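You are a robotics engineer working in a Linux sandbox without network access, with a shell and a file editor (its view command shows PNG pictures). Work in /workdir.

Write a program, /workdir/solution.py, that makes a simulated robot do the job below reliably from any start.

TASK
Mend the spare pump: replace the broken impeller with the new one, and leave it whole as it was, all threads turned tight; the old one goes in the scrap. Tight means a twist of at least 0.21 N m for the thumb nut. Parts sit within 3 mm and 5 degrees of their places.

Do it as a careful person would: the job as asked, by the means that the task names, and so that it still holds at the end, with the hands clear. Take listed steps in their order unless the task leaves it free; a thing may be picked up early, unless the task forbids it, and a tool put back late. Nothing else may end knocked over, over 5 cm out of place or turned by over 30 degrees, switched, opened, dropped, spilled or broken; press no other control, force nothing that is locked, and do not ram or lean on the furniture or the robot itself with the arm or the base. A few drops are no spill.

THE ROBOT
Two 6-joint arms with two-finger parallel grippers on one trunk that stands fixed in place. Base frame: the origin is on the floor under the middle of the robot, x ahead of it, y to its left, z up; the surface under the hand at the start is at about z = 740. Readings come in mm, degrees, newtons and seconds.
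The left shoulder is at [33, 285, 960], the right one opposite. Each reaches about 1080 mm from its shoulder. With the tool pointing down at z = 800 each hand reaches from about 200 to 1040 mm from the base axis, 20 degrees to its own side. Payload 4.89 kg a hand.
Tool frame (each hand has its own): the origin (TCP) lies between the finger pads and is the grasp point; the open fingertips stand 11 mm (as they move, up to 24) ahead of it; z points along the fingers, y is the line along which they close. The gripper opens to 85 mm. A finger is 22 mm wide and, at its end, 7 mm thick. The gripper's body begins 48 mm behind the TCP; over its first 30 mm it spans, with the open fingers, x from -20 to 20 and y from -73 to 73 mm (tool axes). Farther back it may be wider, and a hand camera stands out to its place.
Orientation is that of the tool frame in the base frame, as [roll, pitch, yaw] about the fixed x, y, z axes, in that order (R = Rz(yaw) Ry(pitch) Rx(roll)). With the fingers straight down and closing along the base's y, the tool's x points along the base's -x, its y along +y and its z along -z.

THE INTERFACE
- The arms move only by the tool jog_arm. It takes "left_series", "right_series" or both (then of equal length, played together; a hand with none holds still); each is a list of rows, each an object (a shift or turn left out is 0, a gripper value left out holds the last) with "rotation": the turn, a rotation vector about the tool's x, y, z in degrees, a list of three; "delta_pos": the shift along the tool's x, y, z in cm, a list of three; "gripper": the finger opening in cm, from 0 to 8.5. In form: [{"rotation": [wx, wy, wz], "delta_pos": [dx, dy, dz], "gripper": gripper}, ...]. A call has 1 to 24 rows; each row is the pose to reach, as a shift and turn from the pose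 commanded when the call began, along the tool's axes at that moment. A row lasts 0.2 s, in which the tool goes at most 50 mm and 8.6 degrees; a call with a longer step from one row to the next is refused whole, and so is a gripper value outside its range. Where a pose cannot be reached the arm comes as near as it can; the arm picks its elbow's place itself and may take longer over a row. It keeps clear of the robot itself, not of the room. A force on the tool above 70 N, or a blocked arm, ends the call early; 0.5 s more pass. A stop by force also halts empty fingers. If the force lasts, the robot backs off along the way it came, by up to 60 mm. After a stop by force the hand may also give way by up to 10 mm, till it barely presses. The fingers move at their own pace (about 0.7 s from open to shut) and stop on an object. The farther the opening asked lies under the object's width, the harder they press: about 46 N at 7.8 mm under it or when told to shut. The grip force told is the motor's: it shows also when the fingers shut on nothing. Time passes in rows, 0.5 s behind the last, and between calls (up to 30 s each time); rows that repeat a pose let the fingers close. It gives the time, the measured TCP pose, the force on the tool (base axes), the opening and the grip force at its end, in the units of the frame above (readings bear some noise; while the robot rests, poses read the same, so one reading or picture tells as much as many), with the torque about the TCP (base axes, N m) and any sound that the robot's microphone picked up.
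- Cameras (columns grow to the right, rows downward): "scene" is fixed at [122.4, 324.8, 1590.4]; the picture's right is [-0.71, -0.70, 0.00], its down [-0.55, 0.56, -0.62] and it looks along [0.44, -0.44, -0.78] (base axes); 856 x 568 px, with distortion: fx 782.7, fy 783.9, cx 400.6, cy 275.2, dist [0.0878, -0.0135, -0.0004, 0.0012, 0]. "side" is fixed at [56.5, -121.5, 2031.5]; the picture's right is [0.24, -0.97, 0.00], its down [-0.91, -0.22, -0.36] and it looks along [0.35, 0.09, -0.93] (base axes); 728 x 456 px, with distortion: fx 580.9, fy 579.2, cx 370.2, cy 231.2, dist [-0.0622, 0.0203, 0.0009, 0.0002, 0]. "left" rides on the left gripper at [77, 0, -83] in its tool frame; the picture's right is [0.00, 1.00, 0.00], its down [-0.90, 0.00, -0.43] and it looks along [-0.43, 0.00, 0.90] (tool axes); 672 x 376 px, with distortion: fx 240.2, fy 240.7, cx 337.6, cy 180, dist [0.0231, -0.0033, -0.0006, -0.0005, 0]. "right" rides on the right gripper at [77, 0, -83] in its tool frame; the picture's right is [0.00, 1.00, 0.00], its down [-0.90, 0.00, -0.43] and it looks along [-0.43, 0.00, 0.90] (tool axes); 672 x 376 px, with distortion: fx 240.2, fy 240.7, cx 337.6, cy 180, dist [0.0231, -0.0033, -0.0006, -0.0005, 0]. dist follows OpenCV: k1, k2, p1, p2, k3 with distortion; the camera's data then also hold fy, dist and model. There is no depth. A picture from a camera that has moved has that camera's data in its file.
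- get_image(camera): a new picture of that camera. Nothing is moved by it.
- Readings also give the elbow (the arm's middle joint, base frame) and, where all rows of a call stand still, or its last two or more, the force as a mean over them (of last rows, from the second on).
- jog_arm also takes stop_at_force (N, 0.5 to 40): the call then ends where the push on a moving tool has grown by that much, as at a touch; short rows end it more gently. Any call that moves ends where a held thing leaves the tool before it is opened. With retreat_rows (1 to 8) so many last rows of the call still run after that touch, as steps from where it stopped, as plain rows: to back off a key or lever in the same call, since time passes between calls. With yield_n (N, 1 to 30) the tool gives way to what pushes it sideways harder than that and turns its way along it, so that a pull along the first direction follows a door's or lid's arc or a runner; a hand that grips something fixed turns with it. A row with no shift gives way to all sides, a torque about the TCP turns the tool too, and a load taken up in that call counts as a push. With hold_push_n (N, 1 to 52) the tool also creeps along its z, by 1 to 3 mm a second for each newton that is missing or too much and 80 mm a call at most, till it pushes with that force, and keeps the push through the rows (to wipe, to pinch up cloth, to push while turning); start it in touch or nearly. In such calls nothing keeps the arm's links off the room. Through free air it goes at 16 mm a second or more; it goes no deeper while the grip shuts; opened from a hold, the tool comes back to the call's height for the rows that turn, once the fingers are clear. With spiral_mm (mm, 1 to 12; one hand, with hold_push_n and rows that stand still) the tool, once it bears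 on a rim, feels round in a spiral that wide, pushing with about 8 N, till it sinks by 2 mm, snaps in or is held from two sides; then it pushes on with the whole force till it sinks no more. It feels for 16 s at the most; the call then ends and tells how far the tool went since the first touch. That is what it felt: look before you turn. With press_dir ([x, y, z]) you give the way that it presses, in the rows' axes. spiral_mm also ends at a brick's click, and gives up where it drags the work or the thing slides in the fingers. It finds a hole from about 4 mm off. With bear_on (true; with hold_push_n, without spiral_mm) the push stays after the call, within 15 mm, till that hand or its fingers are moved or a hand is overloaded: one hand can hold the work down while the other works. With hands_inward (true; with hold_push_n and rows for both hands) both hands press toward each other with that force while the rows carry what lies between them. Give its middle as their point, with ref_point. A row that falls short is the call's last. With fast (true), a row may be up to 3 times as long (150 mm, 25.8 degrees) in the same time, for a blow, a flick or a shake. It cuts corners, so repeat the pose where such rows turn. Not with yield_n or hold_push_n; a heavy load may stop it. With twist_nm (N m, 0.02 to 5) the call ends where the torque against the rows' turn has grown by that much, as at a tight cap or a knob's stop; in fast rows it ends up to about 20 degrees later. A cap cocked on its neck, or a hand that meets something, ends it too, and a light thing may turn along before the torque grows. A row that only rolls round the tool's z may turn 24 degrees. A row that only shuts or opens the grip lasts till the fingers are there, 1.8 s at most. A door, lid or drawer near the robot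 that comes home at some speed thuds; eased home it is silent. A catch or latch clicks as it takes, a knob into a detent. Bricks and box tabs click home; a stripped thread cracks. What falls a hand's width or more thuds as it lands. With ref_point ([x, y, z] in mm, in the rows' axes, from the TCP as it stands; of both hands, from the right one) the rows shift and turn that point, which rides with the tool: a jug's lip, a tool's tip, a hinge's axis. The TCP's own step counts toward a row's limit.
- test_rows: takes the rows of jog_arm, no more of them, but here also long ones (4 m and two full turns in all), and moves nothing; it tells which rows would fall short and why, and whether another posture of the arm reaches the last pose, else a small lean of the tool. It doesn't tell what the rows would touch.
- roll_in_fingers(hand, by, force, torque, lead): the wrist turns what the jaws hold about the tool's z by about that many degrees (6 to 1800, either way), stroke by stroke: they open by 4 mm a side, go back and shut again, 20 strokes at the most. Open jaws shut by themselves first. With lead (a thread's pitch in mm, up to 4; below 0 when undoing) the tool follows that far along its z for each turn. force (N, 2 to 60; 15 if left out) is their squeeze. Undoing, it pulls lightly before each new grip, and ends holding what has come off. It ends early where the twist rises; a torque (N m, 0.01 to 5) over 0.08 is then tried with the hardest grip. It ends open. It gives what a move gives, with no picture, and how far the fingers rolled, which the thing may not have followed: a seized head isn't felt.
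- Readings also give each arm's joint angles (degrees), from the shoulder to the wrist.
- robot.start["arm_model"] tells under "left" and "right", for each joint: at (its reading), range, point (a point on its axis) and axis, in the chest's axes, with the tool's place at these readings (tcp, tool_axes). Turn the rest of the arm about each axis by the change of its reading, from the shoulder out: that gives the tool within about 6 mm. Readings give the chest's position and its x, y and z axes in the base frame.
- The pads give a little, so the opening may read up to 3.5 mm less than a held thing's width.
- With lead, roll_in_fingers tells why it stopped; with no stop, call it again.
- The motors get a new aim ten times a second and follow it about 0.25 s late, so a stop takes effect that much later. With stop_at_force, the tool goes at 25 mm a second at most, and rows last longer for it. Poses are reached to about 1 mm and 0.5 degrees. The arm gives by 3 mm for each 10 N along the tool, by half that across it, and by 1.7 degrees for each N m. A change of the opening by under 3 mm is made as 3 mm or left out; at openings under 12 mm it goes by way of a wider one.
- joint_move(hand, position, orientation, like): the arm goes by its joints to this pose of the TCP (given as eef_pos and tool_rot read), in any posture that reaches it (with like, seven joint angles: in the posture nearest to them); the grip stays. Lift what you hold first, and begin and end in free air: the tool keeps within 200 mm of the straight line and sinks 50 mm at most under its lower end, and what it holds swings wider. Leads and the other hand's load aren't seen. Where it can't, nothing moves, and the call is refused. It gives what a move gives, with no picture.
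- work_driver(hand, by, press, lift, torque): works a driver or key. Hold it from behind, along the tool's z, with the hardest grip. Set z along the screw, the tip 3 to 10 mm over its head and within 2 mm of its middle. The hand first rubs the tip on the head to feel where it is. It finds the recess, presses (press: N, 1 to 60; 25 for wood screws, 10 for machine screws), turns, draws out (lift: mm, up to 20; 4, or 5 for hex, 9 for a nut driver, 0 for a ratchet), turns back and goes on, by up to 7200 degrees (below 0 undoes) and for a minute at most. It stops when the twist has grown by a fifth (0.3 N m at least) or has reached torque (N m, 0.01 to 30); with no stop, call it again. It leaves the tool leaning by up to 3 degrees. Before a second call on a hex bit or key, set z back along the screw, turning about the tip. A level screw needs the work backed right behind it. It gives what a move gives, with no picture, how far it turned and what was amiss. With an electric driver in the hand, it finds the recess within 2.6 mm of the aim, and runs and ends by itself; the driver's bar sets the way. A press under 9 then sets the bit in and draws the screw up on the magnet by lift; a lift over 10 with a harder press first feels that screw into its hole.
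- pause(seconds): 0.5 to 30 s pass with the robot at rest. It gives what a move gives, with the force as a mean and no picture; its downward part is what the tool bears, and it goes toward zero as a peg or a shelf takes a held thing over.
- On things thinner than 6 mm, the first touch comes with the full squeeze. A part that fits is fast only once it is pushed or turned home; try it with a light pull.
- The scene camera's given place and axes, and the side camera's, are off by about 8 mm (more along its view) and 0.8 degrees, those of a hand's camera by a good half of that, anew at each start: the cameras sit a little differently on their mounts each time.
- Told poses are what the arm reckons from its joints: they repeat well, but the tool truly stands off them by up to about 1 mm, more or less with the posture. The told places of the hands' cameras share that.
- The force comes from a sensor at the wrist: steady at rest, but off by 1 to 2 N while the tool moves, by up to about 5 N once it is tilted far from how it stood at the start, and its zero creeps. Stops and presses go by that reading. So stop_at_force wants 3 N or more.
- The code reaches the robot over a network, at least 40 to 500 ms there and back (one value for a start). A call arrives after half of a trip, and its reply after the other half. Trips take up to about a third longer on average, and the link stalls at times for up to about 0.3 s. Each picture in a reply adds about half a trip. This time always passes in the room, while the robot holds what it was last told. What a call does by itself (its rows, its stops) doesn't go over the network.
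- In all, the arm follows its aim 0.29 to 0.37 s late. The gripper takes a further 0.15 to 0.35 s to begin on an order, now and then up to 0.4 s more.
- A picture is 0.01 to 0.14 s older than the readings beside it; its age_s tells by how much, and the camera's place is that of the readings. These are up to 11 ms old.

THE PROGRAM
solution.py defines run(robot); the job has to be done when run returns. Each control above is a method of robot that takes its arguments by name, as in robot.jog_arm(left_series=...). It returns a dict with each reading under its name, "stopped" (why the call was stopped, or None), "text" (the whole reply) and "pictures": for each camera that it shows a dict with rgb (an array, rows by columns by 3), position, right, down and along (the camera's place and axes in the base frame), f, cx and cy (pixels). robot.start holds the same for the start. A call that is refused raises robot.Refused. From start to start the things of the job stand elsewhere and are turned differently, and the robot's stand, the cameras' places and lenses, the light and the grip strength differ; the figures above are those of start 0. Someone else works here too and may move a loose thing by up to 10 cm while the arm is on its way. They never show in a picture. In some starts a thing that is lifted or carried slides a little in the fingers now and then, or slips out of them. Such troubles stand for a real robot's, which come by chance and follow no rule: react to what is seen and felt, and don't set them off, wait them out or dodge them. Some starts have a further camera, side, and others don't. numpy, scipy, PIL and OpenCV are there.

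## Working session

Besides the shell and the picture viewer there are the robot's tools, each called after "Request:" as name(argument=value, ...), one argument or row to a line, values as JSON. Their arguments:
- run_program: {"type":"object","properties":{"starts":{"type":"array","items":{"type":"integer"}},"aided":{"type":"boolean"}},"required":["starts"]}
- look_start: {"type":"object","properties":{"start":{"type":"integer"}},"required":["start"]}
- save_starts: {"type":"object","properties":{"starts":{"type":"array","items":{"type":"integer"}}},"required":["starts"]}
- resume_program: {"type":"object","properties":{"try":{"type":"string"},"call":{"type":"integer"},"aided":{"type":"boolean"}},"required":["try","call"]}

Start 0 reads:
time: 0.0
left_eef_pos: [527.8, 188.7, 1161.1]
left_tool_rot: [-180.0, 0.0, -180.0]
left_wrist_force: [0.2, 0.1, 0.0]
left_torque: [-0.01, 0.03, 0.0]
left_grip_width: 85.0
left_finger_force: 0.0
left_joint angles: [11.4, 1.7, 0.0, 85.6, 87.3, 90.0, 11.5]
left_elbow: [71.2, 411.0, 1385.2]
right_eef_pos: [517.9, -214.8, 1097.0]
right_tool_rot: [180.0, 0.0, 180.0]
right_wrist_force: [0.0, 0.2, 0.2]
right_torque: [-0.03, 0.0, 0.0]
right_grip_width: 85.0
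right_finger_force: 0.1
right_joint angles: [8.7, -0.8, 0.0, 97.5, 96.8, 90.0, 8.7]
right_elbow: [52.9, -413.9, 1384.8]
chest position: [-0.0, -0.1, 959.9]
chest axes: [[1.0, 0.0, 0.0], [0.0, 1.0, 0.0], [0.0, 0.0, 1.0]]
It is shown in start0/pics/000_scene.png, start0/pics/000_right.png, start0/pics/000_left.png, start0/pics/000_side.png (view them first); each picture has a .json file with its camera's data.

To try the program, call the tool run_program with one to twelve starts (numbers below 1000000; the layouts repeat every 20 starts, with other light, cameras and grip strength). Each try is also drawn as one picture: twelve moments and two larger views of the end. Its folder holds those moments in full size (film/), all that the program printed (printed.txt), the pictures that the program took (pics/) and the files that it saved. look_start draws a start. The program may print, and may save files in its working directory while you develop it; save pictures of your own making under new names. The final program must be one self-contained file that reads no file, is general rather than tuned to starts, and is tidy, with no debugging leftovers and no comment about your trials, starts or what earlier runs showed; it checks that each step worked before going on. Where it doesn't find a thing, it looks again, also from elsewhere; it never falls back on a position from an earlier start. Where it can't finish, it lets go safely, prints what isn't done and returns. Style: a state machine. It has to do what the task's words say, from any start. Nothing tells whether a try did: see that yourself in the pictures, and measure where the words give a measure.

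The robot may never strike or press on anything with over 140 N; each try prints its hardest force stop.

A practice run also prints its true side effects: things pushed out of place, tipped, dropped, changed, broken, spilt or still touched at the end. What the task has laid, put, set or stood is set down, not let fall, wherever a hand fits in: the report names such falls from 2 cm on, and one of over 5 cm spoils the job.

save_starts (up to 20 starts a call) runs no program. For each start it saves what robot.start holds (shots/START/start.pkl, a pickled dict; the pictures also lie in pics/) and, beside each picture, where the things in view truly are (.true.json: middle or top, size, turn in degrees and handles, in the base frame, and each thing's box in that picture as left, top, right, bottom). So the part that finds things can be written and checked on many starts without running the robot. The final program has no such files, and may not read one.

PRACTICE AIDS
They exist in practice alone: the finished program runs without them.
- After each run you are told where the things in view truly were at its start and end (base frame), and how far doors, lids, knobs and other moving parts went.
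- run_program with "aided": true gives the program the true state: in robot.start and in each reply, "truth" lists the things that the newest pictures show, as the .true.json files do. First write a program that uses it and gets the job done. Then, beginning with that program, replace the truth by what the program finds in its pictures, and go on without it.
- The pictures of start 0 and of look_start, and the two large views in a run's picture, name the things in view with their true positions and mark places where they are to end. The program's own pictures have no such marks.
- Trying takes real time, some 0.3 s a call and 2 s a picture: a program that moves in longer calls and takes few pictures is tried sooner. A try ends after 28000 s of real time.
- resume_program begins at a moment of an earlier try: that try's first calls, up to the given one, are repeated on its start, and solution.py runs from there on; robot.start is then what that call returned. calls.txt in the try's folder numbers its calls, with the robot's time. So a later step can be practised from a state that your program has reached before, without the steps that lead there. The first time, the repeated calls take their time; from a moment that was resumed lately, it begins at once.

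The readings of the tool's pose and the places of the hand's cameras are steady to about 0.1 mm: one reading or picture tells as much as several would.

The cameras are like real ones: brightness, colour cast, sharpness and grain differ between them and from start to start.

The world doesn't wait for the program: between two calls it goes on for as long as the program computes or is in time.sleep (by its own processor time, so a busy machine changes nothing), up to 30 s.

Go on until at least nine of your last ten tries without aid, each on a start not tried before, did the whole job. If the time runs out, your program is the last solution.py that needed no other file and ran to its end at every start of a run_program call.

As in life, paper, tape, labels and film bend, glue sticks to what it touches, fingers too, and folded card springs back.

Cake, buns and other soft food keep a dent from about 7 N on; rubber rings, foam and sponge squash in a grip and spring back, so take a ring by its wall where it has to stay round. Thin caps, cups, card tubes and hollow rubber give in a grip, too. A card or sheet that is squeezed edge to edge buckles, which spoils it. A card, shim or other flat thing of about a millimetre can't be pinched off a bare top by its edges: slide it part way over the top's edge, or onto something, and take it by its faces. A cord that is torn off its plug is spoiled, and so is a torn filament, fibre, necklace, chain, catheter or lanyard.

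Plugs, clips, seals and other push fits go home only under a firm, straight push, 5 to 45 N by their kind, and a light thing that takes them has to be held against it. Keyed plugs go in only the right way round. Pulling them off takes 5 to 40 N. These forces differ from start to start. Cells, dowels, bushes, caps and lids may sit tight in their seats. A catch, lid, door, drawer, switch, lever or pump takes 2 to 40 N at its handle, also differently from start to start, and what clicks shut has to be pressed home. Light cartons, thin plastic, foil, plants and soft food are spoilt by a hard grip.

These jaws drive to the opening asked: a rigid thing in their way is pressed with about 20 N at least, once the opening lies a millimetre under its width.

```bash
cd /workdir; ls -laR . | head -50; cat start0/pics/*.json; nproc; free -g; python3 -c "import numpy, scipy, cv2, PIL; print(numpy.__version__, scipy.__version__, cv2.__version__, PIL.__version__)"; python3 --version
```

```text
.:
total 16
drwxr-xr-x  4 agent agent 4096 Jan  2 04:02 .
drwxr-xr-x 22 root  root  4096 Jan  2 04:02 ..
drwxr-xr-x  2 agent agent 4096 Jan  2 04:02 pics
drwxr-xr-x  3 agent agent 4096 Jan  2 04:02 start0

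./pics:
total 8
drwxr-xr-x 2 agent agent 4096 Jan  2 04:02 .
drwxr-xr-x 4 agent agent 4096 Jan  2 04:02 ..

./start0:
total 12
drwxr-xr-x 3 agent agent 4096 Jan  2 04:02 .
drwxr-xr-x 4 agent agent 4096 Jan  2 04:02 ..
drwxr-xr-x 2 agent agent 4096 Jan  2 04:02 pics

./start0/pics:
total 1956
drwxr-xr-x 2 agent agent   4096 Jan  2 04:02 .
drwxr-xr-x 3 agent agent   4096 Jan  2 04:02 ..
-rw-r--r-- 1 agent agent    275 Jan  1  1970 000_left.json
-rw-r--r-- 1 agent agent 364479 Jan  1  1970 000_left.png
-rw-r--r-- 1 agent agent    275 Jan  1  1970 000_right.json
-rw-r--r-- 1 agent agent 355268 Jan  1  1970 000_right.png
-rw-r--r-- 1 agent agent    274 Jan  1  1970 000_scene.json
-rw-r--r-- 1 agent agent 756934 Jan  1  1970 000_scene.png
-rw-r--r-- 1 agent agent    273 Jan  1  1970 000_side.json
-rw-r--r-- 1 agent agent 499079 Jan  1  1970 000_side.png
{"position": [451.7, 188.8, 1243.3], "right": [-0.0006, 1.0, -0.0019], "down": [0.9029, 0.0014, 0.4298], "along": [0.4298, -0.0015, -0.9029], "f": 240.2, "cx": 337.6, "cy": 180.0, "fy": 240.7, "dist": [0.0231, -0.0033, -0.0006, -0.0005, 0], "model": "radial", "age_s": 0.022}{"position": [440.6, -215.4, 1181.2], "right": [0.0002, 1.0, -0.0015], "down": [0.9027, 0.0004, 0.4304], "along": [0.4304, -0.0015, -0.9027], "f": 240.2, "cx": 337.6, "cy": 180.0, "fy": 240.7, "dist": [0.0231, -0.0033, -0.0006, -0.0005, 0], "model": "radial", "age_s": 0.025}{"position": [122.4, 324.8, 1590.4], "right": [-0.7115, -0.7027, 0.0], "down": [-0.5495, 0.5564, -0.6233], "along": [0.438, -0.4435, -0.782], "f": 782.7, "cx": 400.6, "cy": 275.2, "fy": 783.9, "dist": [0.0878, -0.0135, -0.0004, 0.0012, 0], "model": "radial", "age_s": 0.099}{"position": [56.5, -121.5, 2031.5], "right": [0.2356, -0.9718, 0.0], "down": [-0.9063, -0.2197, -0.3609], "along": [0.3508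, 0.085, -0.9326], "f": 580.9, "cx": 370.2, "cy": 231.2, "fy": 579.2, "dist": [-0.0622, 0.0203, 0.0009, 0.0002, 0], "model": "radial", "age_s": 0.065}2
               total        used        free      shared  buff/cache   available
Mem:               3           0           3           0           0           3
Swap:              0           0           0
2.3.5 1.16.1 4.12.0 12.3.0
Python 3.13.15
```

View /workdir/start0/pics/000_scene.png

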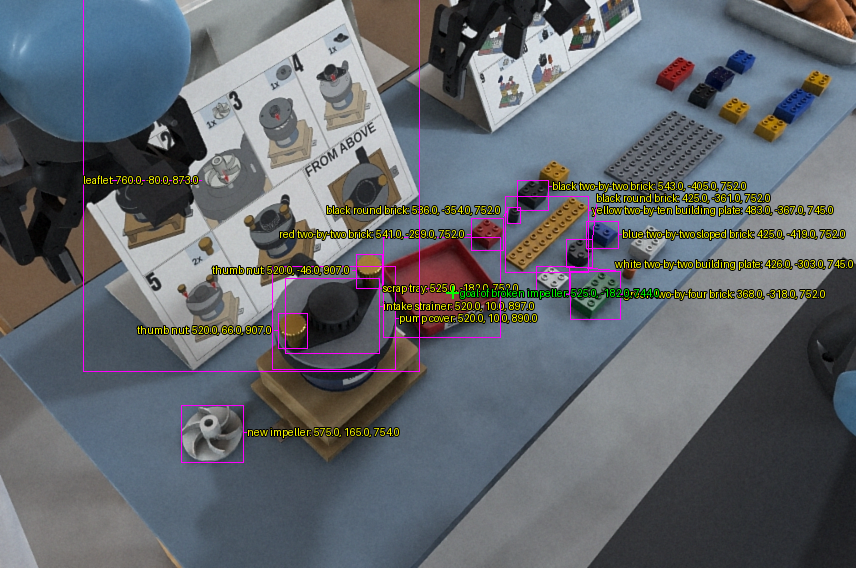

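View /workdir/start0/pics/000_right.png

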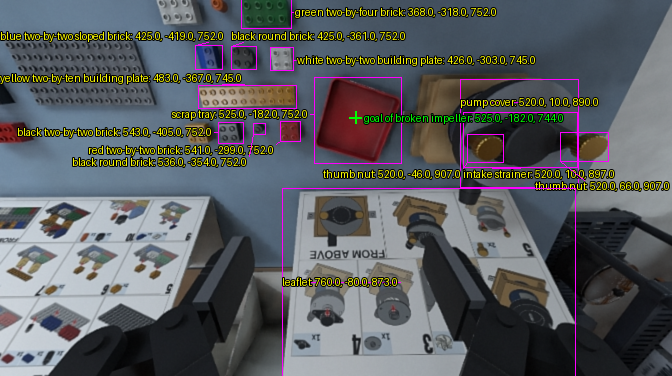

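View /workdir/start0/pics/000_left.png

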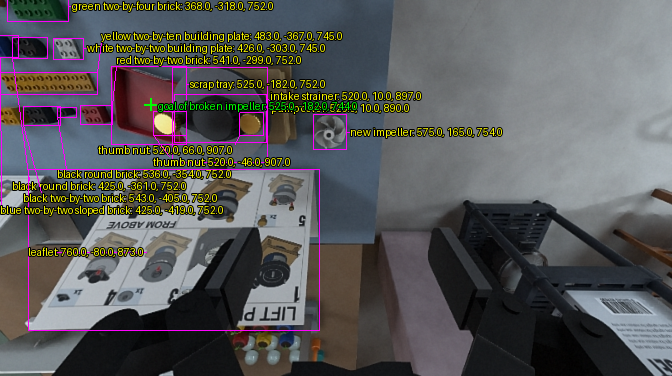

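View /workdir/start0/pics/000_side.png

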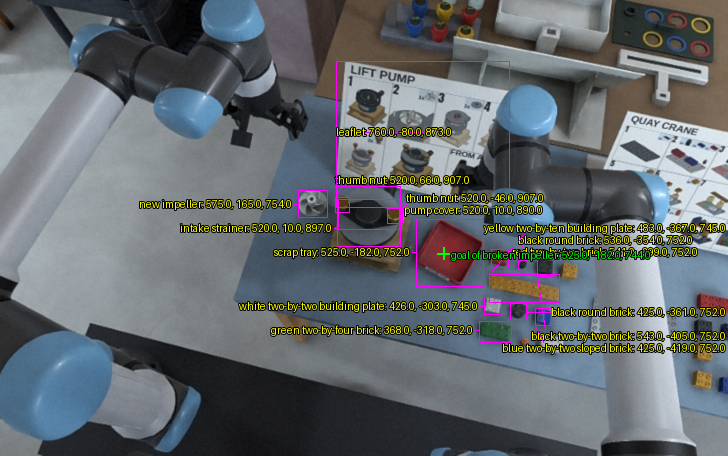

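Request:
save_starts(
  starts=[0,1,2,3,4,5,6,7,8,9,10,11,12,13,14,15,16,17,18,19],
)

```text
shots/0: start.pkl, pics/000_scene.true.json, pics/000_right.true.json, pics/000_left.true.json, pics/000_side.true.json
shots/1: start.pkl, pics/000_scene.true.json, pics/000_right.true.json, pics/000_left.true.json, pics/000_side.true.json
shots/2: start.pkl, pics/000_scene.true.json, pics/000_right.true.json, pics/000_left.true.json, pics/000_side.true.json
shots/3: start.pkl, pics/000_scene.true.json, pics/000_right.true.json, pics/000_left.true.json, pics/000_side.true.json
shots/4: start.pkl, pics/000_scene.true.json, pics/000_right.true.json, pics/000_left.true.json, pics/000_side.true.json
shots/5: start.pkl, pics/000_scene.true.json, pics/000_right.true.json, pics/000_left.true.json, pics/000_side.true.json
shots/6: start.pkl, pics/000_scene.true.json, pics/000_right.true.json, pics/000_left.true.json, pics/000_side.true.json
shots/7: start.pkl, pics/000_scene.true.json, pics/000_right.true.json, pics/000_left.true.json, pics/000_side.true.json
shots/8: start.pkl, pics/000_scene.true.json, pics/000_right.true.json, pics/000_left.true.json, pics/000_side.true.json
shots/9: start.pkl, pics/000_scene.true.json, pics/000_right.true.json, pics/000_left.true.json, pics/000_side.true.json
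shots/10: start.pkl, pics/000_scene.true.json, pics/000_right.true.json, pics/000_left.true.json, pics/000_side.true.json
shots/11: start.pkl, pics/000_scene.true.json, pics/000_right.true.json, pics/000_left.true.json, pics/000_side.true.json
shots/12: start.pkl, pics/000_scene.true.json, pics/000_right.true.json, pics/000_left.true.json, pics/000_side.true.json
shots/13: start.pkl, pics/000_scene.true.json, pics/000_right.true.json, pics/000_left.true.json, pics/000_side.true.json
shots/14: start.pkl, pics/000_scene.true.json, pics/000_right.true.json, pics/000_left.true.json, pics/000_side.true.json
shots/15: start.pkl, pics/000_scene.true.json, pics/000_right.true.json, pics/000_left.true.json, pics/000_side.true.json
shots/16: start.pkl, pics/000_scene.true.json, pics/000_right.true.json, pics/000_left.true.json, pics/000_side.true.json
shots/17: start.pkl, pics/000_scene.true.json, pics/000_right.true.json, pics/000_left.true.json, pics/000_side.true.json
shots/18: start.pkl, pics/000_scene.true.json, pics/000_right.true.json, pics/000_left.true.json, pics/000_side.true.json
shots/19: start.pkl, pics/000_scene.true.json, pics/000_right.true.json, pics/000_left.true.json, pics/000_side.true.json
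```

```bash
cd /workdir; ls shots/0 shots/0/pics; cat shots/0/pics/000_scene.true.json; echo; python3 -c "
import pickle
d=pickle.load(open('shots/0/start.pkl','rb'))
for k,v in d.items():
    if k=='pictures':
        for c,p in v.items(): print(c,{a:(b.shape if a=='rgb' else b) for a,b in p.items()})
    else: print(k,repr(v))
"
```

```text
shots/0:
pics
start.pkl

shots/0/pics:
000_left.json
000_left.png
000_left.true.json
000_right.json
000_right.png
000_right.true.json
000_scene.json
000_scene.png
000_scene.true.json
000_side.json
000_side.png
000_side.true.json
{"time_s": 0.0, "things": [{"name": "new impeller", "centre": [575.0, 165.0, 754.0], "size": [70.0, 70.0, 29.0], "yaw": 178.0, "tilt": 0, "foot_top_z": [740.0, 769.0], "box": [181, 405, 243, 462]}, {"name": "pump cover", "centre": [520.0, 10.0, 890.0], "size": [136.0, 136.0, 21.0], "yaw": -90.0, "tilt": 0, "foot_top_z": [880.0, 901.0], "box": [272, 266, 395, 369]}, {"name": "intake strainer", "centre": [520.0, 10.0, 897.0], "size": [134.0, 66.0, 24.0], "yaw": -90.0, "tilt": 0, "foot_top_z": [885.0, 909.0], "box": [285, 278, 379, 353]}, {"name": "thumb nut", "centre": [520.0, 66.0, 907.0], "size": [28.0, 28.0, 34.0], "yaw": -90.0, "tilt": 0, "foot_top_z": [890.0, 924.0], "box": [278, 313, 307, 348]}, {"name": "thumb nut", "centre": [520.0, -46.0, 907.0], "size": [28.0, 28.0, 34.0], "yaw": -90.0, "tilt": 0, "foot_top_z": [890.0, 924.0], "box": [356, 254, 382, 288]}, {"name": "scrap", "top": [525.0, -182.0, 744.0], "size": [114.0, 114.0], "yaw": -107.0}, {"name": "scrap tray", "centre": [525.0, -182.0, 752.0], "size": [120.0, 120.0, 25.0], "yaw": -107.0, "tilt": 0, "foot_top_z": [740.0, 765.0], "box": [383, 237, 500, 337]}, {"name": "red two-by-two brick", "centre": [541.0, -299.0, 752.0], "size": [32.0, 32.0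, 23.0], "yaw": 91.0, "tilt": 0, "foot_top_z": [740.0, 763.0], "box": [471, 218, 503, 250]}, {"name": "black round brick", "centre": [536.0, -354.0, 752.0], "size": [16.0, 16.0, 23.0], "yaw": 87.0, "tilt": 0, "foot_top_z": [740.0, 763.0], "box": [507, 207, 520, 223]}, {"name": "white two-by-two building plate", "centre": [426.0, -303.0, 745.0], "size": [32.0, 32.0, 11.0], "yaw": 91.0, "tilt": 0, "foot_top_z": [740.0, 751.0], "box": [536, 266, 569, 294]}, {"name": "yellow two-by-ten building plate", "centre": [483.0, -367.0, 745.0], "size": [160.0, 32.0, 11.0], "yaw": -88.0, "tilt": 0, "foot_top_z": [740.0, 751.0], "box": [505, 196, 588, 272]}, {"name": "black round brick", "centre": [425.0, -361.0, 752.0], "size": [32.0, 32.0, 23.0], "yaw": 85.0, "tilt": 0, "foot_top_z": [740.0, 763.0], "box": [566, 239, 592, 267]}, {"name": "leaflet", "centre": [760.0, -80.0, 873.0], "size": [420.0, 193.0, 265.0], "yaw": -89.0, "tilt": 0, "foot_top_z": [740.0, 1005.0], "box": [83, -5, 419, 371]}, {"name": "green two-by-four brick", "centre": [368.0, -318.0, 752.0], "size": [64.0, 32.0, 23.0], "yaw": -89.0, "tilt": 0, "foot_top_z": [740.0, 763.0], "box": [570, 271, 620, 319]}, {"name": "black two-by-two brick", "centre": [543.0, -405.0, 752.0], "size": [32.0, 32.0, 23.0], "yaw": 92.0, "tilt": 0, "foot_top_z": [740.0, 763.0], "box": [517, 180, 548, 210]}, {"name": "blue two-by-two sloped brick", "centre": [425.0, -419.0, 752.0], "size": [32.0, 32.0, 23.0], "yaw": -89.0, "tilt": 0, "foot_top_z": [740.0, 763.0], "box": [586, 221, 618, 248]}]}
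stopped None
text 'time: 0.0\nleft_eef_pos: [527.8, 188.7, 1161.1]\nleft_tool_rot: [-180.0, 0.0, -180.0]\nleft_wrist_force: [0.2, 0.1, 0.0]\nleft_torque: [-0.01, 0.03, 0.0]\nleft_grip_width: 85.0\nleft_finger_force: 0.0\nleft_joint angles: [11.4, 1.7, 0.0, 85.6, 87.3, 90.0, 11.5]\nleft_elbow: [71.2, 411.0, 1385.2]\nright_eef_pos: [517.9, -214.8, 1097.0]\nright_tool_rot: [180.0, 0.0, 180.0]\nright_wrist_force: [0.0, 0.2, 0.2]\nright_torque: [-0.03, 0.0, 0.0]\nright_grip_width: 85.0\nright_finger_force: 0.1\nright_joint angles: [8.7, -0.8, 0.0, 97.5, 96.8, 90.0, 8.7]\nright_elbow: [52.9, -413.9, 1384.8]\nchest position: [-0.0, -0.1, 959.9]\nchest axes: [[1.0, 0.0, 0.0], [0.0, 1.0, 0.0], [0.0, 0.0, 1.0]]'
time 0.0
left_eef_pos [527.8, 188.7, 1161.1]
left_tool_rot [-180.0, 0.0, -180.0]
left_wrist_force [0.2, 0.1, 0.0]
left_torque [-0.01, 0.03, 0.0]
left_grip_width 85.0
left_finger_force 0.0
left_joint angles [11.4, 1.7, 0.0, 85.6, 87.3, 90.0, 11.5]
left_elbow [71.2, 411.0, 1385.2]
right_eef_pos [517.9, -214.8, 1097.0]
right_tool_rot [180.0, 0.0, 180.0]
right_wrist_force [0.0, 0.2, 0.2]
right_torque [-0.03, 0.0, 0.0]
right_grip_width 85.0
right_finger_force 0.1
right_joint angles [8.7, -0.8, 0.0, 97.5, 96.8, 90.0, 8.7]
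right_elbow [52.9, -413.9, 1384.8]
chest position [-0.0, -0.1, 959.9]
chest axes [[1.0, 0.0, 0.0], [0.0, 1.0, 0.0], [0.0, 0.0, 1.0]]
scene {'position': array([ 122.4,  324.8, 1590.4]), 'right': array([-0.7115, -0.7027,  0.    ]), 'down': array([-0.5495,  0.5564, -0.6233]), 'along': array([ 0.438 , -0.4435, -0.782 ]), 'f': 782.7, 'cx': 400.6, 'cy': 275.2, 'fy': 783.9, 'dist': array([ 0.0878, -0.0135, -0.0004,  0.0012,  0.    ]), 'model': 'radial', 'age_s': 0.099, 'rgb': (568, 856, 3)}
right {'position': array([ 440.6, -215.4, 1181.2]), 'right': array([ 2.0e-04,  1.0e+00, -1.5e-03]), 'down': array([9.027e-01, 4.000e-04, 4.304e-01]), 'along': array([ 0.4304, -0.0015, -0.9027]), 'f': 240.2, 'cx': 337.6, 'cy': 180.0, 'fy': 240.7, 'dist': array([ 0.0231, -0.0033, -0.0006, -0.0005,  0.    ]), 'model': 'radial', 'age_s': 0.025, 'rgb': (376, 672, 3)}
left {'position': array([ 451.7,  188.8, 1243.3]), 'right': array([-6.0e-04,  1.0e+00, -1.9e-03]), 'down': array([0.9029, 0.0014, 0.4298]), 'along': array([ 0.4298, -0.0015, -0.9029]), 'f': 240.2, 'cx': 337.6, 'cy': 180.0, 'fy': 240.7, 'dist': array([ 0.0231, -0.0033, -0.0006, -0.0005,  0.    ]), 'model': 'radial', 'age_s': 0.022, 'rgb': (376, 672, 3)}
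side {'position': array([  56.5, -121.5, 2031.5]), 'right': array([ 0.2356, -0.9718,  0.    ]), 'down': array([-0.9063, -0.2197, -0.3609]), 'along': array([ 0.3508,  0.085 , -0.9326]), 'f': 580.9, 'cx': 370.2, 'cy': 231.2, 'fy': 579.2, 'dist': array([-0.0622,  0.0203,  0.0009,  0.0002,  0.    ]), 'model': 'radial', 'age_s': 0.065, 'rgb': (456, 728, 3)}
arm_model {'left': {'at': [11.43, 1.75, 0.01, 85.59, 87.33, 90.01, 11.45], 'range': [[-170.0, 170.0], [-95.0, 112.0], [0.0, 0.0], [2.0, 164.0], [-66.0, 273.0], [-170.0, 170.0], [-175.0, 175.0]], 'point': [[60.0, 420.0, 0.0], [32.7, 284.7, 0.0], [32.7, 284.7, 0.0], [71.3, 410.6, 424.8], [455.1, 333.0, 443.0], [430.0, 208.5, 443.0], [528.0, 188.7, 343.0]], 'axis': [[0.0, 0.0, -1.0], [0.1981, 0.9802, 0.0], [0.0, 0.0, 0.0], [0.1981, 0.9802, 0.0], [-0.1981, -0.9802, 0.0], [0.9802, -0.1981, -0.0001], [0.0001, -0.0002, 1.0]], 'slides': [False, False, False, False, False, False, False], 'tcp': [528.0, 188.8, 201.0], 'tool_axes': [[-1.0, -0.0005, 0.0001], [-0.0005, 1.0, 0.0002], [-0.0001, 0.0002, -1.0]]}, 'right': {'at': [8.65, -0.8, 0.0, 97.53, 96.76, 89.99, 8.66], 'range': [[-170.0, 170.0], [-95.0, 112.0], [0.0, 0.0], [2.0, 164.0], [-66.0, 273.0], [-170.0, 170.0], [-175.0, 175.0]], 'point': [[60.0, -420.0, 0.0], [39.2, -283.6, 0.0], [39.2, -283.6, 0.0], [53.1, -414.0, 425.0], [437.9, -355.4, 379.1], [418.8, -229.9, 379.1], [517.8, -214.8, 279.1]], 'axis': [[0.0, 0.0, 1.0], [-0.1504, 0.9886, 0.0], [0.0, 0.0, 0.0], [-0.1504, 0.9886, 0.0], [0.1504, -0.9886, 0.0], [-0.9886, -0.1504, -0.0007], [0.0006, 0.0002, -1.0]], 'slides': [False, False, False, False, False, False, False], 'tcp': [517.8, -214.8, 137.1], 'tool_axes': [[-1.0, 0.0002, -0.0006], [0.0002, 1.0, 0.0002], [0.0006, 0.0002, -1.0]]}}
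```

```bash
cd /workdir; python3 -c "
import json,glob,pickle
for s in range(20):
    d=pickle.load(open(f'shots/{s}/start.pkl','rb'))
    print('=====',s,d['left_eef_pos'],d['right_eef_pos'],d.get('chest position'),{c:p['rgb'].shape for c,p in d['pictures'].items()})
    seen={}
    for f in glob.glob(f'shots/{s}/pics/*.true.json'):
        j=json.load(open(f))
        for t in (j if isinstance(j,list) else j.get('things',j)):
            t=dict(t); 
            t.pop('box',None)
            seen[json.dumps(t)]=1
    for k in sorted(seen):
        if 'brick' in k or 'building' in k: continue
        print('  ',k)
" | head -150
```

```text
===== 0 [527.8, 188.7, 1161.1] [517.9, -214.8, 1097.0] [-0.0, -0.1, 959.9] {'scene': (568, 856, 3), 'right': (376, 672, 3), 'left': (376, 672, 3), 'side': (456, 728, 3)}
   {"name": "intake strainer", "centre": [520.0, 10.0, 897.0], "size": [134.0, 66.0, 24.0], "yaw": -90.0, "tilt": 0, "foot_top_z": [885.0, 909.0]}
   {"name": "leaflet", "centre": [760.0, -80.0, 873.0], "size": [420.0, 193.0, 265.0], "yaw": -89.0, "tilt": 0, "foot_top_z": [740.0, 1005.0]}
   {"name": "new impeller", "centre": [575.0, 165.0, 754.0], "size": [70.0, 70.0, 29.0], "yaw": 178.0, "tilt": 0, "foot_top_z": [740.0, 769.0]}
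   {"name": "pump cover", "centre": [520.0, 10.0, 890.0], "size": [136.0, 136.0, 21.0], "yaw": -90.0, "tilt": 0, "foot_top_z": [880.0, 901.0]}
   {"name": "scrap tray", "centre": [525.0, -182.0, 752.0], "size": [120.0, 120.0, 25.0], "yaw": -107.0, "tilt": 0, "foot_top_z": [740.0, 765.0]}
   {"name": "scrap", "top": [525.0, -182.0, 744.0], "size": [114.0, 114.0], "yaw": -107.0}
   {"name": "thumb nut", "centre": [520.0, -46.0, 907.0], "size": [28.0, 28.0, 34.0], "yaw": -90.0, "tilt": 0, "foot_top_z": [890.0, 924.0]}
   {"name": "thumb nut", "centre": [520.0, 66.0, 907.0], "size": [28.0, 28.0, 34.0], "yaw": -90.0, "tilt": 0, "foot_top_z": [890.0, 924.0]}
===== 1 [525.9, 194.2, 1163.7] [599.0, -307.6, 1085.1] [-0.0, 0.1, 960.0] {'scene': (568, 856, 3), 'right': (376, 672, 3), 'left': (376, 672, 3), 'side': (456, 728, 3)}
   {"name": "intake strainer", "centre": [420.0, 10.0, 897.0], "size": [134.0, 66.0, 24.0], "yaw": -90.0, "tilt": 0, "foot_top_z": [885.0, 909.0]}
   {"name": "leaflet", "centre": [657.0, -170.0, 873.0], "size": [420.0, 193.0, 265.0], "yaw": -88.0, "tilt": 0, "foot_top_z": [740.0, 1005.0]}
   {"name": "leaflet", "centre": [886.0, -295.0, 873.0], "size": [420.0, 193.0, 265.0], "yaw": 90.0, "tilt": 0, "foot_top_z": [740.0, 1005.0]}
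   {"name": "new impeller", "centre": [551.0, 175.0, 754.0], "size": [70.0, 70.0, 29.0], "yaw": -36.0, "tilt": 0, "foot_top_z": [740.0, 769.0]}
   {"name": "pump cover", "centre": [420.0, 10.0, 890.0], "size": [136.0, 136.0, 21.0], "yaw": -90.0, "tilt": 0, "foot_top_z": [880.0, 901.0]}
   {"name": "scrap tray", "centre": [462.0, -186.0, 752.0], "size": [120.0, 120.0, 25.0], "yaw": -94.0, "tilt": 0, "foot_top_z": [740.0, 765.0]}
   {"name": "scrap", "top": [462.0, -186.0, 744.0], "size": [114.0, 114.0], "yaw": -94.0}
   {"name": "thumb nut", "centre": [420.0, -46.0, 907.0], "size": [28.0, 28.0, 34.0], "yaw": -90.0, "tilt": 0, "foot_top_z": [890.0, 924.0]}
   {"name": "thumb nut", "centre": [420.0, 66.0, 907.0], "size": [28.0, 28.0, 34.0], "yaw": -90.0, "tilt": 0, "foot_top_z": [890.0, 924.0]}
===== 2 [517.4, 215.4, 1132.1] [523.7, -199.4, 1088.5] [0.0, 0.0, 960.0] {'scene': (568, 856, 3), 'right': (376, 672, 3), 'left': (376, 672, 3), 'side': (456, 728, 3)}
   {"name": "intake strainer", "centre": [420.0, 10.0, 897.0], "size": [134.0, 66.0, 24.0], "yaw": -90.0, "tilt": 0, "foot_top_z": [885.0, 909.0]}
   {"name": "leaflet", "centre": [666.0, -135.0, 873.0], "size": [420.0, 193.0, 265.0], "yaw": -89.0, "tilt": 0, "foot_top_z": [740.0, 1005.0]}
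   {"name": "new impeller", "centre": [311.0, 188.0, 754.0], "size": [70.0, 70.0, 29.0], "yaw": 123.0, "tilt": 0, "foot_top_z": [740.0, 769.0]}
   {"name": "pump cover", "centre": [420.0, 10.0, 890.0], "size": [136.0, 136.0, 21.0], "yaw": -90.0, "tilt": 0, "foot_top_z": [880.0, 901.0]}
   {"name": "scrap tray", "centre": [484.0, -190.0, 752.0], "size": [120.0, 120.0, 25.0], "yaw": -92.0, "tilt": 0, "foot_top_z": [740.0, 765.0]}
   {"name": "scrap", "top": [484.0, -190.0, 744.0], "size": [114.0, 114.0], "yaw": -92.0}
   {"name": "thumb nut", "centre": [420.0, -46.0, 907.0], "size": [28.0, 28.0, 34.0], "yaw": -90.0, "tilt": 0, "foot_top_z": [890.0, 924.0]}
   {"name": "thumb nut", "centre": [420.0, 66.0, 907.0], "size": [28.0, 28.0, 34.0], "yaw": -90.0, "tilt": 0, "foot_top_z": [890.0, 924.0]}
===== 3 [518.7, 211.8, 1165.7] [537.7, -159.0, 1165.4] [-0.2, 0.3, 959.9] {'scene': (568, 856, 3), 'right': (376, 672, 3), 'left': (376, 672, 3), 'side': (456, 728, 3)}
   {"name": "intake strainer", "centre": [420.0, 10.0, 897.0], "size": [134.0, 66.0, 24.0], "yaw": -90.0, "tilt": 0, "foot_top_z": [885.0, 909.0]}
   {"name": "leaflet", "centre": [658.0, -209.0, 873.0], "size": [420.0, 193.0, 265.0], "yaw": -88.0, "tilt": 0, "foot_top_z": [740.0, 1005.0]}
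   {"name": "new impeller", "centre": [483.0, 197.0, 754.0], "size": [70.0, 70.0, 29.0], "yaw": 68.0, "tilt": 0, "foot_top_z": [740.0, 769.0]}
   {"name": "pump cover", "centre": [420.0, 10.0, 890.0], "size": [136.0, 136.0, 21.0], "yaw": -90.0, "tilt": 0, "foot_top_z": [880.0, 901.0]}
   {"name": "scrap tray", "centre": [380.0, -199.0, 752.0], "size": [120.0, 120.0, 25.0], "yaw": -86.0, "tilt": 0, "foot_top_z": [740.0, 765.0]}
   {"name": "scrap", "top": [380.0, -199.0, 744.0], "size": [114.0, 114.0], "yaw": -86.0}
   {"name": "thumb nut", "centre": [420.0, -46.0, 907.0], "size": [28.0, 28.0, 34.0], "yaw": -90.0, "tilt": 0, "foot_top_z": [890.0, 924.0]}
   {"name": "thumb nut", "centre": [420.0, 66.0, 907.0], "size": [28.0, 28.0, 34.0], "yaw": -90.0, "tilt": 0, "foot_top_z": [890.0, 924.0]}
===== 4 [490.0, 271.9, 1088.4] [532.5, -173.9, 1191.3] [0.0, 0.0, 959.8] {'scene': (568, 856, 3), 'right': (376, 672, 3), 'left': (376, 672, 3), 'side': (456, 728, 3)}
   {"name": "intake strainer", "centre": [470.0, 60.0, 897.0], "size": [134.0, 66.0, 24.0], "yaw": -90.0, "tilt": 0, "foot_top_z": [885.0, 909.0]}
   {"name": "leaflet", "centre": [712.0, -15.0, 873.0], "size": [420.0, 193.0, 265.0], "yaw": -87.0, "tilt": 0, "foot_top_z": [740.0, 1005.0]}
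   {"name": "new impeller", "centre": [468.0, 265.0, 754.0], "size": [70.0, 70.0, 29.0], "yaw": -158.0, "tilt": 0, "foot_top_z": [740.0, 769.0]}
   {"name": "pump cover", "centre": [470.0, 60.0, 890.0], "size": [136.0, 136.0, 21.0], "yaw": -90.0, "tilt": 0, "foot_top_z": [880.0, 901.0]}
   {"name": "scrap", "top": [465.0, -135.0, 744.0], "size": [114.0, 114.0], "yaw": -80.0}
   {"name": "thumb nut", "centre": [470.0, 116.0, 907.0], "size": [28.0, 28.0, 34.0], "yaw": -90.0, "tilt": 0, "foot_top_z": [890.0, 924.0]}
   {"name": "thumb nut", "centre": [470.0, 4.0, 907.0], "size": [28.0, 28.0, 34.0], "yaw": -90.0, "tilt": 0, "foot_top_z": [890.0, 924.0]}
===== 5 [533.3, 170.8, 1135.8] [497.8, -256.7, 1176.3] [-0.1, 0.1, 960.0] {'scene': (568, 856, 3), 'right': (376, 672, 3), 'left': (376, 672, 3), 'side': (456, 728, 3)}
   {"name": "intake strainer", "centre": [420.0, 10.0, 897.0], "size": [134.0, 66.0, 24.0], "yaw": -90.0, "tilt": 0, "foot_top_z": [885.0, 909.0]}
   {"name": "leaflet", "centre": [654.0, -128.0, 873.0], "size": [420.0, 193.0, 265.0], "yaw": -90.0, "tilt": 0, "foot_top_z": [740.0, 1005.0]}
   {"name": "new impeller", "centre": [498.0, 176.0, 754.0], "size": [70.0, 70.0, 29.0], "yaw": -32.0, "tilt": 0, "foot_top_z": [740.0, 769.0]}
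   {"name": "pump cover", "centre": [420.0, 10.0, 890.0], "size": [136.0, 136.0, 21.0], "yaw": -90.0, "tilt": 0, "foot_top_z": [880.0, 901.0]}
   {"name": "scrap tray", "centre": [433.0, -192.0, 752.0], "size": [120.0, 120.0, 25.0], "yaw": -96.0, "tilt": 0, "foot_top_z": [740.0, 765.0]}
   {"name": "scrap", "top": [433.0, -192.0, 744.0], "size": [114.0, 114.0], "yaw": -96.0}
   {"name": "thumb nut", "centre": [420.0, -46.0, 907.0], "size": [28.0, 28.0, 34.0], "yaw": -90.0, "tilt": 0, "foot_top_z": [890.0, 924.0]}
   {"name": "thumb nut", "centre": [420.0, 66.0, 907.0], "size": [28.0, 28.0, 34.0], "yaw": -90.0, "tilt": 0, "foot_top_z": [890.0, 924.0]}
===== 6 [594.4, 219.2, 1102.0] [584.5, -241.9, 1141.0] [0.1, 0.2, 960.2] {'scene': (568, 856, 3), 'right': (376, 672, 3), 'left': (376, 672, 3), 'side': (456, 728, 3)}
   {"name": "intake strainer", "centre": [520.0, 10.0, 897.0], "size": [134.0, 66.0, 24.0], "yaw": -90.0, "tilt": 0, "foot_top_z": [885.0, 909.0]}
   {"name": "leaflet", "centre": [750.0, -88.0, 873.0], "size": [420.0, 193.0, 265.0], "yaw": -89.0, "tilt": 0, "foot_top_z": [740.0, 1005.0]}
   {"name": "new impeller", "centre": [478.0, 233.0, 754.0], "size": [70.0, 70.0, 29.0], "yaw": -176.0, "tilt": 0, "foot_top_z": [740.0, 769.0]}
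   {"name": "pump cover", "centre": [520.0, 10.0, 890.0], "size": [136.0, 136.0, 21.0], "yaw": -90.0, "tilt": 0, "foot_top_z": [880.0, 901.0]}
   {"name": "scrap tray", "centre": [543.0, -190.0, 752.0], "size": [120.0, 120.0, 25.0], "yaw": -104.0, "tilt": 0, "foot_top_z": [740.0, 765.0]}
   {"name": "scrap", "top": [543.0, -190.0, 744.0], "size": [114.0, 114.0], "yaw": -104.0}
   {"name": "thumb nut", "centre": [520.0, -46.0, 907.0], "size": [28.0, 28.0, 34.0], "yaw": -90.0, "tilt": 0, "foot_top_z": [890.0, 924.0]}
   {"name": "thumb nut", "centre": [520.0, 66.0, 907.0], "size": [28.0, 28.0, 34.0], "yaw": -90.0, "tilt": 0, "foot_top_z": [890.0, 924.0]}
===== 7 [557.7, 215.3, 1176.4] [599.9, -387.9, 1126.0] [0.0, -0.0, 960.0] {'scene': (568, 856, 3), 'right': (376, 672, 3), 'left': (376, 672, 3), 'side': (456, 728, 3)}
   {"name": "intake strainer", "centre": [420.0, -40.0, 897.0], "size": [134.0, 66.0, 24.0], "yaw": -90.0, "tilt": 0, "foot_top_z": [885.0, 909.0]}
   {"name": "leaflet", "centre": [655.0, -141.0, 873.0], "size": [420.0, 193.0, 265.0], "yaw": -90.0, "tilt": 0, "foot_top_z": [740.0, 1005.0]}
   {"name": "leaflet", "centre": [886.0, -345.0, 873.0], "size": [420.0, 193.0, 265.0], "yaw": 90.0, "tilt": 0, "foot_top_z": [740.0, 1005.0]}
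   {"name": "new impeller", "centre": [417.0, 152.0, 754.0], "size": [70.0, 70.0, 29.0], "yaw": 136.0, "tilt": 0, "foot_top_z": [740.0, 769.0]}
   {"name": "pump cover", "centre": [420.0, -40.0, 890.0], "size": [136.0, 136.0, 21.0], "yaw": -90.0, "tilt": 0, "foot_top_z": [880.0, 901.0]}
   {"name": "scrap tray", "centre": [438.0, -224.0, 752.0], "size": [120.0, 120.0, 25.0], "yaw": -169.0, "tilt": 0, "foot_top_z": [740.0, 765.0]}
   {"name": "scrap", "top": [438.0, -224.0, 744.0], "size": [114.0, 114.0], "yaw": -169.0}
   {"name": "thumb nut", "centre": [420.0, -96.0, 907.0], "size": [28.0, 28.0, 34.0], "yaw": -90.0, "tilt": 0, "foot_top_z": [890.0, 924.0]}
   {"name": "thumb nut", "centre": [420.0, 16.0, 907.0], "size": [28.0, 28.0, 34.0], "yaw": -90.0, "tilt": 0, "foot_top_z": [890.0, 924.0]}
===== 8 [556.1, 69.4, 1101.2] [559.2, -403.1, 1138.2] [0.1, 0.0, 960.0] {'scene': (568, 856, 3), 'right': (376, 672, 3), 'left': (376, 672, 3), 'side': (456, 728, 3)}
   {"name": "intake strainer", "centre": [520.0, -90.0, 897.0], "size": [134.0, 66.0, 24.0], "yaw": -90.0, "tilt": 0, "foot_top_z": [885.0, 909.0]}
   {"name": "leaflet", "centre": [760.0, -267.0, 873.0], "size": [420.0, 193.0, 265.0], "yaw": -90.0, "tilt": 0, "foot_top_z": [740.0, 1005.0]}
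   {"name": "new impeller", "centre": [389.0, 25.0, 754.0], "size": [70.0, 70.0, 29.0], "yaw": 69.0, "tilt": 0, "foot_top_z": [740.0, 769.0]}
   {"name": "pump cover", "centre": [520.0, -90.0, 890.0], "size": [136.0, 136.0, 21.0], "yaw": -90.0, "tilt": 0, "foot_top_z": [880.0, 901.0]}
   {"name": "scrap tray", "centre": [460.0, -287.0, 752.0], "size": [120.0, 120.0, 25.0], "yaw": -67.0, "tilt": 0, "foot_top_z": [740.0, 765.0]}
   {"name": "scrap", "top": [460.0, -287.0, 744.0], "size": [114.0, 114.0], "yaw": -67.0}
   {"name": "thumb nut", "centre": [520.0, -146.0, 907.0], "size": [28.0, 28.0, 34.0], "yaw": -90.0, "tilt": 0, "foot_top_z": [890.0, 924.0]}
   {"name": "thumb nut", "centre": [520.0, -34.0, 907.0], "size": [28.0, 28.0, 34.0], "yaw": -90.0, "tilt": 0, "foot_top_z": [890.0, 924.0]}
===== 9 [531.4, 178.5, 1193.8] [498.5, -256.3, 1177.9] [0.0, -0.0, 959.9] {'scene': (568, 856, 3), 'right': (376, 672, 3), 'left': (376, 672, 3), 'side': (456, 728, 3)}
   {"name": "intake strainer", "centre": [420.0, 10.0, 897.0], "size": [134.0, 66.0, 24.0], "yaw": -90.0, "tilt": 0, "foot_top_z": [885.0, 909.0]}
   {"name": "leaflet", "centre": [671.0, -118.0, 873.0], "size": [420.0, 193.0, 265.0], "yaw": -89.0, "tilt": 0, "foot_top_z": [740.0, 1005.0]}
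   {"name": "new impeller", "centre": [481.0, 158.0, 754.0], "size": [70.0, 70.0, 29.0], "yaw": 134.0, "tilt": 0, "foot_top_z": [740.0, 769.0]}
   {"name": "pump cover", "centre": [420.0, 10.0, 890.0], "size": [136.0, 136.0, 21.0], "yaw": -90.0, "tilt": 0, "foot_top_z": [880.0, 901.0]}
   {"name": "scrap tray", "centre": [437.0, -183.0, 752.0], "size": [120.0, 120.0, 25.0], "yaw": -100.0, "tilt": 0, "foot_top_z": [740.0, 765.0]}
   {"name": "scrap", "top": [437.0, -183.0, 744.0], "size": [114.0, 114.0], "yaw": -100.0}
   {"name": "thumb nut", "centre": [420.0, -46.0, 907.0], "size": [28.0, 28.0, 34.0], "yaw": -90.0, "tilt": 0, "foot_top_z": [890.0, 924.0]}
   {"name": "thumb nut", "centre": [420.0, 66.0, 907.0], "size": [28.0, 28.0, 34.0], "yaw": -90.0, "tilt": 0, "foot_top_z": [890.0, 924.0]}
===== 10 [528.0, 187.5, 1159.7] [535.0, -168.1, 1136.9] [-0.0, 0.1, 959.9] {'scene': (568, 856, 3), 'right': (376, 672, 3), 'left': (376, 672, 3), 'side': (456, 728, 3)}
   {"name": "intake strainer", "centre": [470.0, 10.0, 897.0], "size": [134.0, 66.0, 24.0], "yaw": -90.0, "tilt": 0, "foot_top_z": [885.0, 909.0]}
   {"name": "leaflet", "centre": [721.0, -92.0, 873.0], "size": [420.0, 193.0, 265.0], "yaw": -92.0, "tilt": 0, "foot_top_z": [740.0, 1005.0]}
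   {"name": "new impeller", "centre": [492.0, 189.0, 754.0], "size": [70.0, 70.0, 29.0], "yaw": 144.0, "tilt": 0, "foot_top_z": [740.0, 769.0]}
   {"name": "pump cover", "centre": [470.0, 10.0, 890.0], "size": [136.0, 136.0, 21.0], "yaw": -90.0, "tilt": 0, "foot_top_z": [880.0, 901.0]}
   {"name": "scrap tray", "centre": [470.0, -203.0, 752.0], "size": [120.0, 120.0, 25.0], "yaw": -85.0, "tilt": 0, "foot_top_z": [740.0, 765.0]}
   {"name": "scrap", "top": [470.0, -203.0, 744.0], "size": [114.0, 114.0], "yaw": -85.0}
   {"name": "thumb nut", "centre": [470.0, -46.0, 907.0], "size": [28.0, 28.0, 34.0], "yaw": -90.0, "tilt": 0, "foot_top_z": [890.0, 924.0]}
   {"name": "thumb nut", "centre": [470.0, 66.0, 907.0], "size": [28.0, 28.0, 34.0], "yaw": -90.0, "tilt": 0, "foot_top_z": [890.0, 924.0]}
===== 11 [491.7, 269.3, 1187.6] [557.4, -227.3, 1133.6] [-0.0, 0.1, 960.0] {'scene': (568, 856, 3), 'right': (376, 672, 3), 'left': (376, 672, 3), 'side': (456, 728, 3)}
   {"name": "intake strainer", "centre": [420.0, 10.0, 897.0], "size": [134.0, 66.0, 24.0], "yaw": -90.0, "tilt": 0, "foot_top_z": [885.0, 909.0]}
   {"name": "leaflet", "centre": [664.0, -146.0, 873.0], "size": [420.0, 193.0, 265.0], "yaw": -91.0, "tilt": 0, "foot_top_z": [740.0, 1005.0]}
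   {"name": "new impeller", "centre": [294.0, 179.0, 754.0], "size": [70.0, 70.0, 29.0], "yaw": -14.0, "tilt": 0, "foot_top_z": [740.0, 769.0]}
   {"name": "pump cover", "centre": [420.0, 10.0, 890.0], "size": [136.0, 136.0, 21.0], "yaw": -90.0, "tilt": 0, "foot_top_z": [880.0, 901.0]}
   {"name": "scrap tray", "centre": [417.0, -178.0, 752.0], "size": [120.0, 120.0, 25.0], "yaw": -72.0, "tilt": 0, "foot_top_z": [740.0, 765.0]}
   {"name": "scrap", "top": [417.0, -178.0, 744.0], "size": [114.0, 114.0], "yaw": -72.0}
   {"name": "thumb nut", "centre": [420.0, -46.0, 907.0], "size": [28.0, 28.0, 34.0], "yaw": -90.0, "tilt": 0, "foot_top_z": [890.0, 924.0]}
   {"name": "thumb nut", "centre": [420.0, 66.0, 907.0], "size": [28.0, 28.0, 34.0], "yaw": -90.0, "tilt": 0, "foot_top_z": [890.0, 924.0]}
===== 12 [506.1, 240.7, 1092.8] [530.5, -181.0, 1176.9] [-0.0, 0.0, 960.1] {'scene': (568, 856, 3), 'right': (376, 672, 3), 'left': (376, 672, 3), 'side': (456, 728, 3)}
   {"name": "intake strainer", "centre": [470.0, 60.0, 897.0], "size": [134.0, 66.0, 24.0], "yaw": -90.0, "tilt": 0, "foot_top_z": [885.0, 909.0]}
   {"name": "leaflet", "centre": [716.0, -132.0, 873.0], "size": [420.0, 193.0, 265.0], "yaw": -90.0, "tilt": 0, "foot_top_z": [740.0, 1005.0]}
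   {"name": "new impeller", "centre": [337.0, 161.0, 754.0], "size": [70.0, 70.0, 29.0], "yaw": -116.0, "tilt": 0, "foot_top_z": [740.0, 769.0]}
   {"name": "pump cover", "centre": [470.0, 60.0, 890.0], "size": [136.0, 136.0, 21.0], "yaw": -90.0, "tilt": 0, "foot_top_z": [880.0, 901.0]}
   {"name": "scrap tray", "centre": [469.0, -146.0, 752.0], "size": [120.0, 120.0, 25.0], "yaw": -79.0, "tilt": 0, "foot_top_z": [740.0, 765.0]}
   {"name": "scrap", "top": [469.0, -146.0, 744.0], "size": [114.0, 114.0], "yaw": -79.0}
   {"name": "thumb nut", "centre": [470.0, 116.0, 907.0], "size": [28.0, 28.0, 34.0], "yaw": -90.0, "tilt": 0, "foot_top_z": [890.0, 924.0]}
   {"name": "thumb nut", "centre": [470.0, 4.0, 907.0], "size": [28.0, 28.0, 34.0], "yaw": -90.0, "tilt": 0, "foot_top_z": [890.0, 924.0]}
===== 13 [530.3, 180.8, 1152.7] [662.0, -299.1, 1099.0] [0.0, 0.1, 960.0] {'scene': (568, 856, 3), 'right': (376, 672, 3), 'left': (376, 672, 3), 'side': (456, 728, 3)}
   {"name": "intake strainer", "centre": [520.0, 10.0, 897.0], "size": [134.0, 66.0, 24.0], "yaw": -90.0, "tilt": 0, "foot_top_z": [885.0, 909.0]}
   {"name": "leaflet", "centre": [750.0, -113.0, 873.0], "size": [420.0, 193.0, 265.0], "yaw": -91.0, "tilt": 0, "foot_top_z": [740.0, 1005.0]}
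   {"name": "leaflet", "centre": [986.0, -295.0, 873.0], "size": [420.0, 193.0, 265.0], "yaw": 90.0, "tilt": 0, "foot_top_z": [740.0, 1005.0]}
   {"name": "new impeller", "centre": [567.0, 199.0, 754.0], "size": [70.0, 70.0, 29.0], "yaw": -74.0, "tilt": 0, "foot_top_z": [740.0, 769.0]}
   {"name": "pump cover", "centre": [520.0, 10.0, 890.0], "size": [136.0, 136.0, 21.0], "yaw": -90.0, "tilt": 0, "foot_top_z": [880.0, 901.0]}
   {"name": "scrap tray", "centre": [512.0, -195.0, 752.0], "size": [120.0, 120.0, 25.0], "yaw": -78.0, "tilt": 0, "foot_top_z": [740.0, 765.0]}
   {"name": "scrap", "top": [512.0, -195.0, 744.0], "size": [114.0, 114.0], "yaw": -78.0}
   {"name": "thumb nut", "centre": [520.0, -46.0, 907.0], "size": [28.0, 28.0, 34.0], "yaw": -90.0, "tilt": 0, "foot_top_z": [890.0, 924.0]}
   {"name": "thumb nut", "centre": [520.0, 66.0, 907.0], "size": [28.0, 28.0, 34.0], "yaw": -90.0, "tilt": 0, "foot_top_z": [890.0, 924.0]}
===== 14 [559.7, 252.9, 1174.6] [564.8, -277.0, 1150.6] [0.1, 0.0, 959.9] {'scene': (568, 856, 3), 'right': (376, 672, 3), 'left': (376, 672, 3), 'side': (456, 728, 3)}
   {"name": "intake strainer", "centre": [420.0, 10.0, 897.0], "size": [134.0, 66.0, 24.0], "yaw": -90.0, "tilt": 0, "foot_top_z": [885.0, 909.0]}
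   {"name": "leaflet", "centre": [665.0, -66.0, 873.0], "size": [420.0, 193.0, 265.0], "yaw": -89.0, "tilt": 0, "foot_top_z": [740.0, 1005.0]}
   {"name": "new impeller", "centre": [475.0, 193.0, 754.0], "size": [70.0, 70.0, 29.0], "yaw": 9.0, "tilt": 0, "foot_top_z": [740.0, 769.0]}
   {"name": "pump cover", "centre": [420.0, 10.0, 890.0], "size": [136.0, 136.0, 21.0], "yaw": -90.0, "tilt": 0, "foot_top_z": [880.0, 901.0]}
   {"name": "scrap", "top": [378.0, -176.0, 744.0], "size": [114.0, 114.0], "yaw": -90.0}
   {"name": "thumb nut", "centre": [420.0, -46.0, 907.0], "size": [28.0, 28.0, 34.0], "yaw": -90.0, "tilt": 0, "foot_top_z": [890.0, 924.0]}
   {"name": "thumb nut", "centre": [420.0, 66.0, 907.0], "size": [28.0, 28.0, 34.0], "yaw": -90.0, "tilt": 0, "foot_top_z": [890.0, 924.0]}
===== 15 [549.4, 228.1, 1154.3] [577.3, -254.3, 1170.1] [-0.0, -0.0, 959.9] {'scene': (568, 856, 3), 'right': (376, 672, 3), 'left': (376, 672, 3), 'side': (456, 728, 3)}
   {"name": "intake strainer", "centre": [420.0, 10.0, 897.0], "size": [134.0, 66.0, 24.0], "yaw": -90.0, "tilt": 0, "foot_top_z": [885.0, 909.0]}
   {"name": "leaflet", "centre": [674.0, -110.0, 873.0], "size": [420.0, 193.0, 265.0], "yaw": -90.0, "tilt": 0, "foot_top_z": [740.0, 1005.0]}
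   {"name": "new impeller", "centre": [500.0, 185.0, 754.0], "size": [70.0, 70.0, 29.0], "yaw": -158.0, "tilt": 0, "foot_top_z": [740.0, 769.0]}
   {"name": "pump cover", "centre": [420.0, 10.0, 890.0], "size": [136.0, 136.0, 21.0], "yaw": -90.0, "tilt": 0, "foot_top_z": [880.0, 901.0]}
   {"name": "scrap tray", "centre": [471.0, -167.0, 752.0], "size": [120.0, 120.0, 25.0], "yaw": -80.0, "tilt": 0, "foot_top_z": [740.0, 765.0]}
   {"name": "scrap", "top": [471.0, -167.0, 744.0], "size": [114.0, 114.0], "yaw": -80.0}
   {"name": "thumb nut", "centre": [420.0, -46.0, 907.0], "size": [28.0, 28.0, 34.0], "yaw": -90.0, "tilt": 0, "foot_top_z": [890.0, 924.0]}
   {"name": "thumb nut", "centre": [420.0, 66.0, 907.0], "size": [28.0, 28.0, 34.0], "yaw": -90.0, "tilt": 0, "foot_top_z": [890.0, 924.0]}
===== 16 [464.4, 95.5, 1177.0] [512.6, -227.7, 1090.0] [-0.0, 0.1, 960.0] {'scene': (568, 856, 3), 'right': (376, 672, 3), 'left': (376, 672, 3), 'side': (456, 728, 3)}
   {"name": "intake strainer", "centre": [470.0, -40.0, 897.0], "size": [134.0, 66.0, 24.0], "yaw": -90.0, "tilt": 0, "foot_top_z": [885.0, 909.0]}
   {"name": "leaflet", "centre": [715.0, -219.0, 873.0], "size": [420.0, 193.0, 265.0], "yaw": -89.0, "tilt": 0, "foot_top_z": [740.0, 1005.0]}
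   {"name": "new impeller", "centre": [527.0, 120.0, 754.0], "size": [70.0, 70.0, 29.0], "yaw": 81.0, "tilt": 0, "foot_top_z": [740.0, 769.0]}
   {"name": "pump cover", "centre": [470.0, -40.0, 890.0], "size": [136.0, 136.0, 21.0], "yaw": -90.0, "tilt": 0, "foot_top_z": [880.0, 901.0]}Exception ignored on flushing sys.stdout:
BrokenPipeError: [Errno 32] Broken pipe
```

```bash
cd /workdir; mkdir -p v; python3 -c "
from PIL import Image
import glob
ims=[Image.open(f'shots/{s}/pics/000_scene.png').convert('RGB') for s in range(20)]
print([i.size for i in ims])
for k in range(0,20,6):
    M=Image.new('RGB',(856*2,568*3))
    for i,im in enumerate(ims[k:k+6]):
        M.paste(im.resize((856,568)),((i%2)*856,(i//2)*568))
    M.save(f'v/scene{k}.png')
im=ims[0].crop((80,0,440,470)).resize((1080,1410),Image.LANCZOS); im.save('v/a.png')
"
```

```text
[(856, 568), (856, 568), (856, 568), (856, 568), (856, 568), (856, 568), (856, 568), (856, 568), (856, 568), (856, 568), (856, 568), (856, 568), (856, 568), (856, 568), (856, 568), (856, 568), (856, 568), (856, 568), (856, 568), (856, 568)]
```

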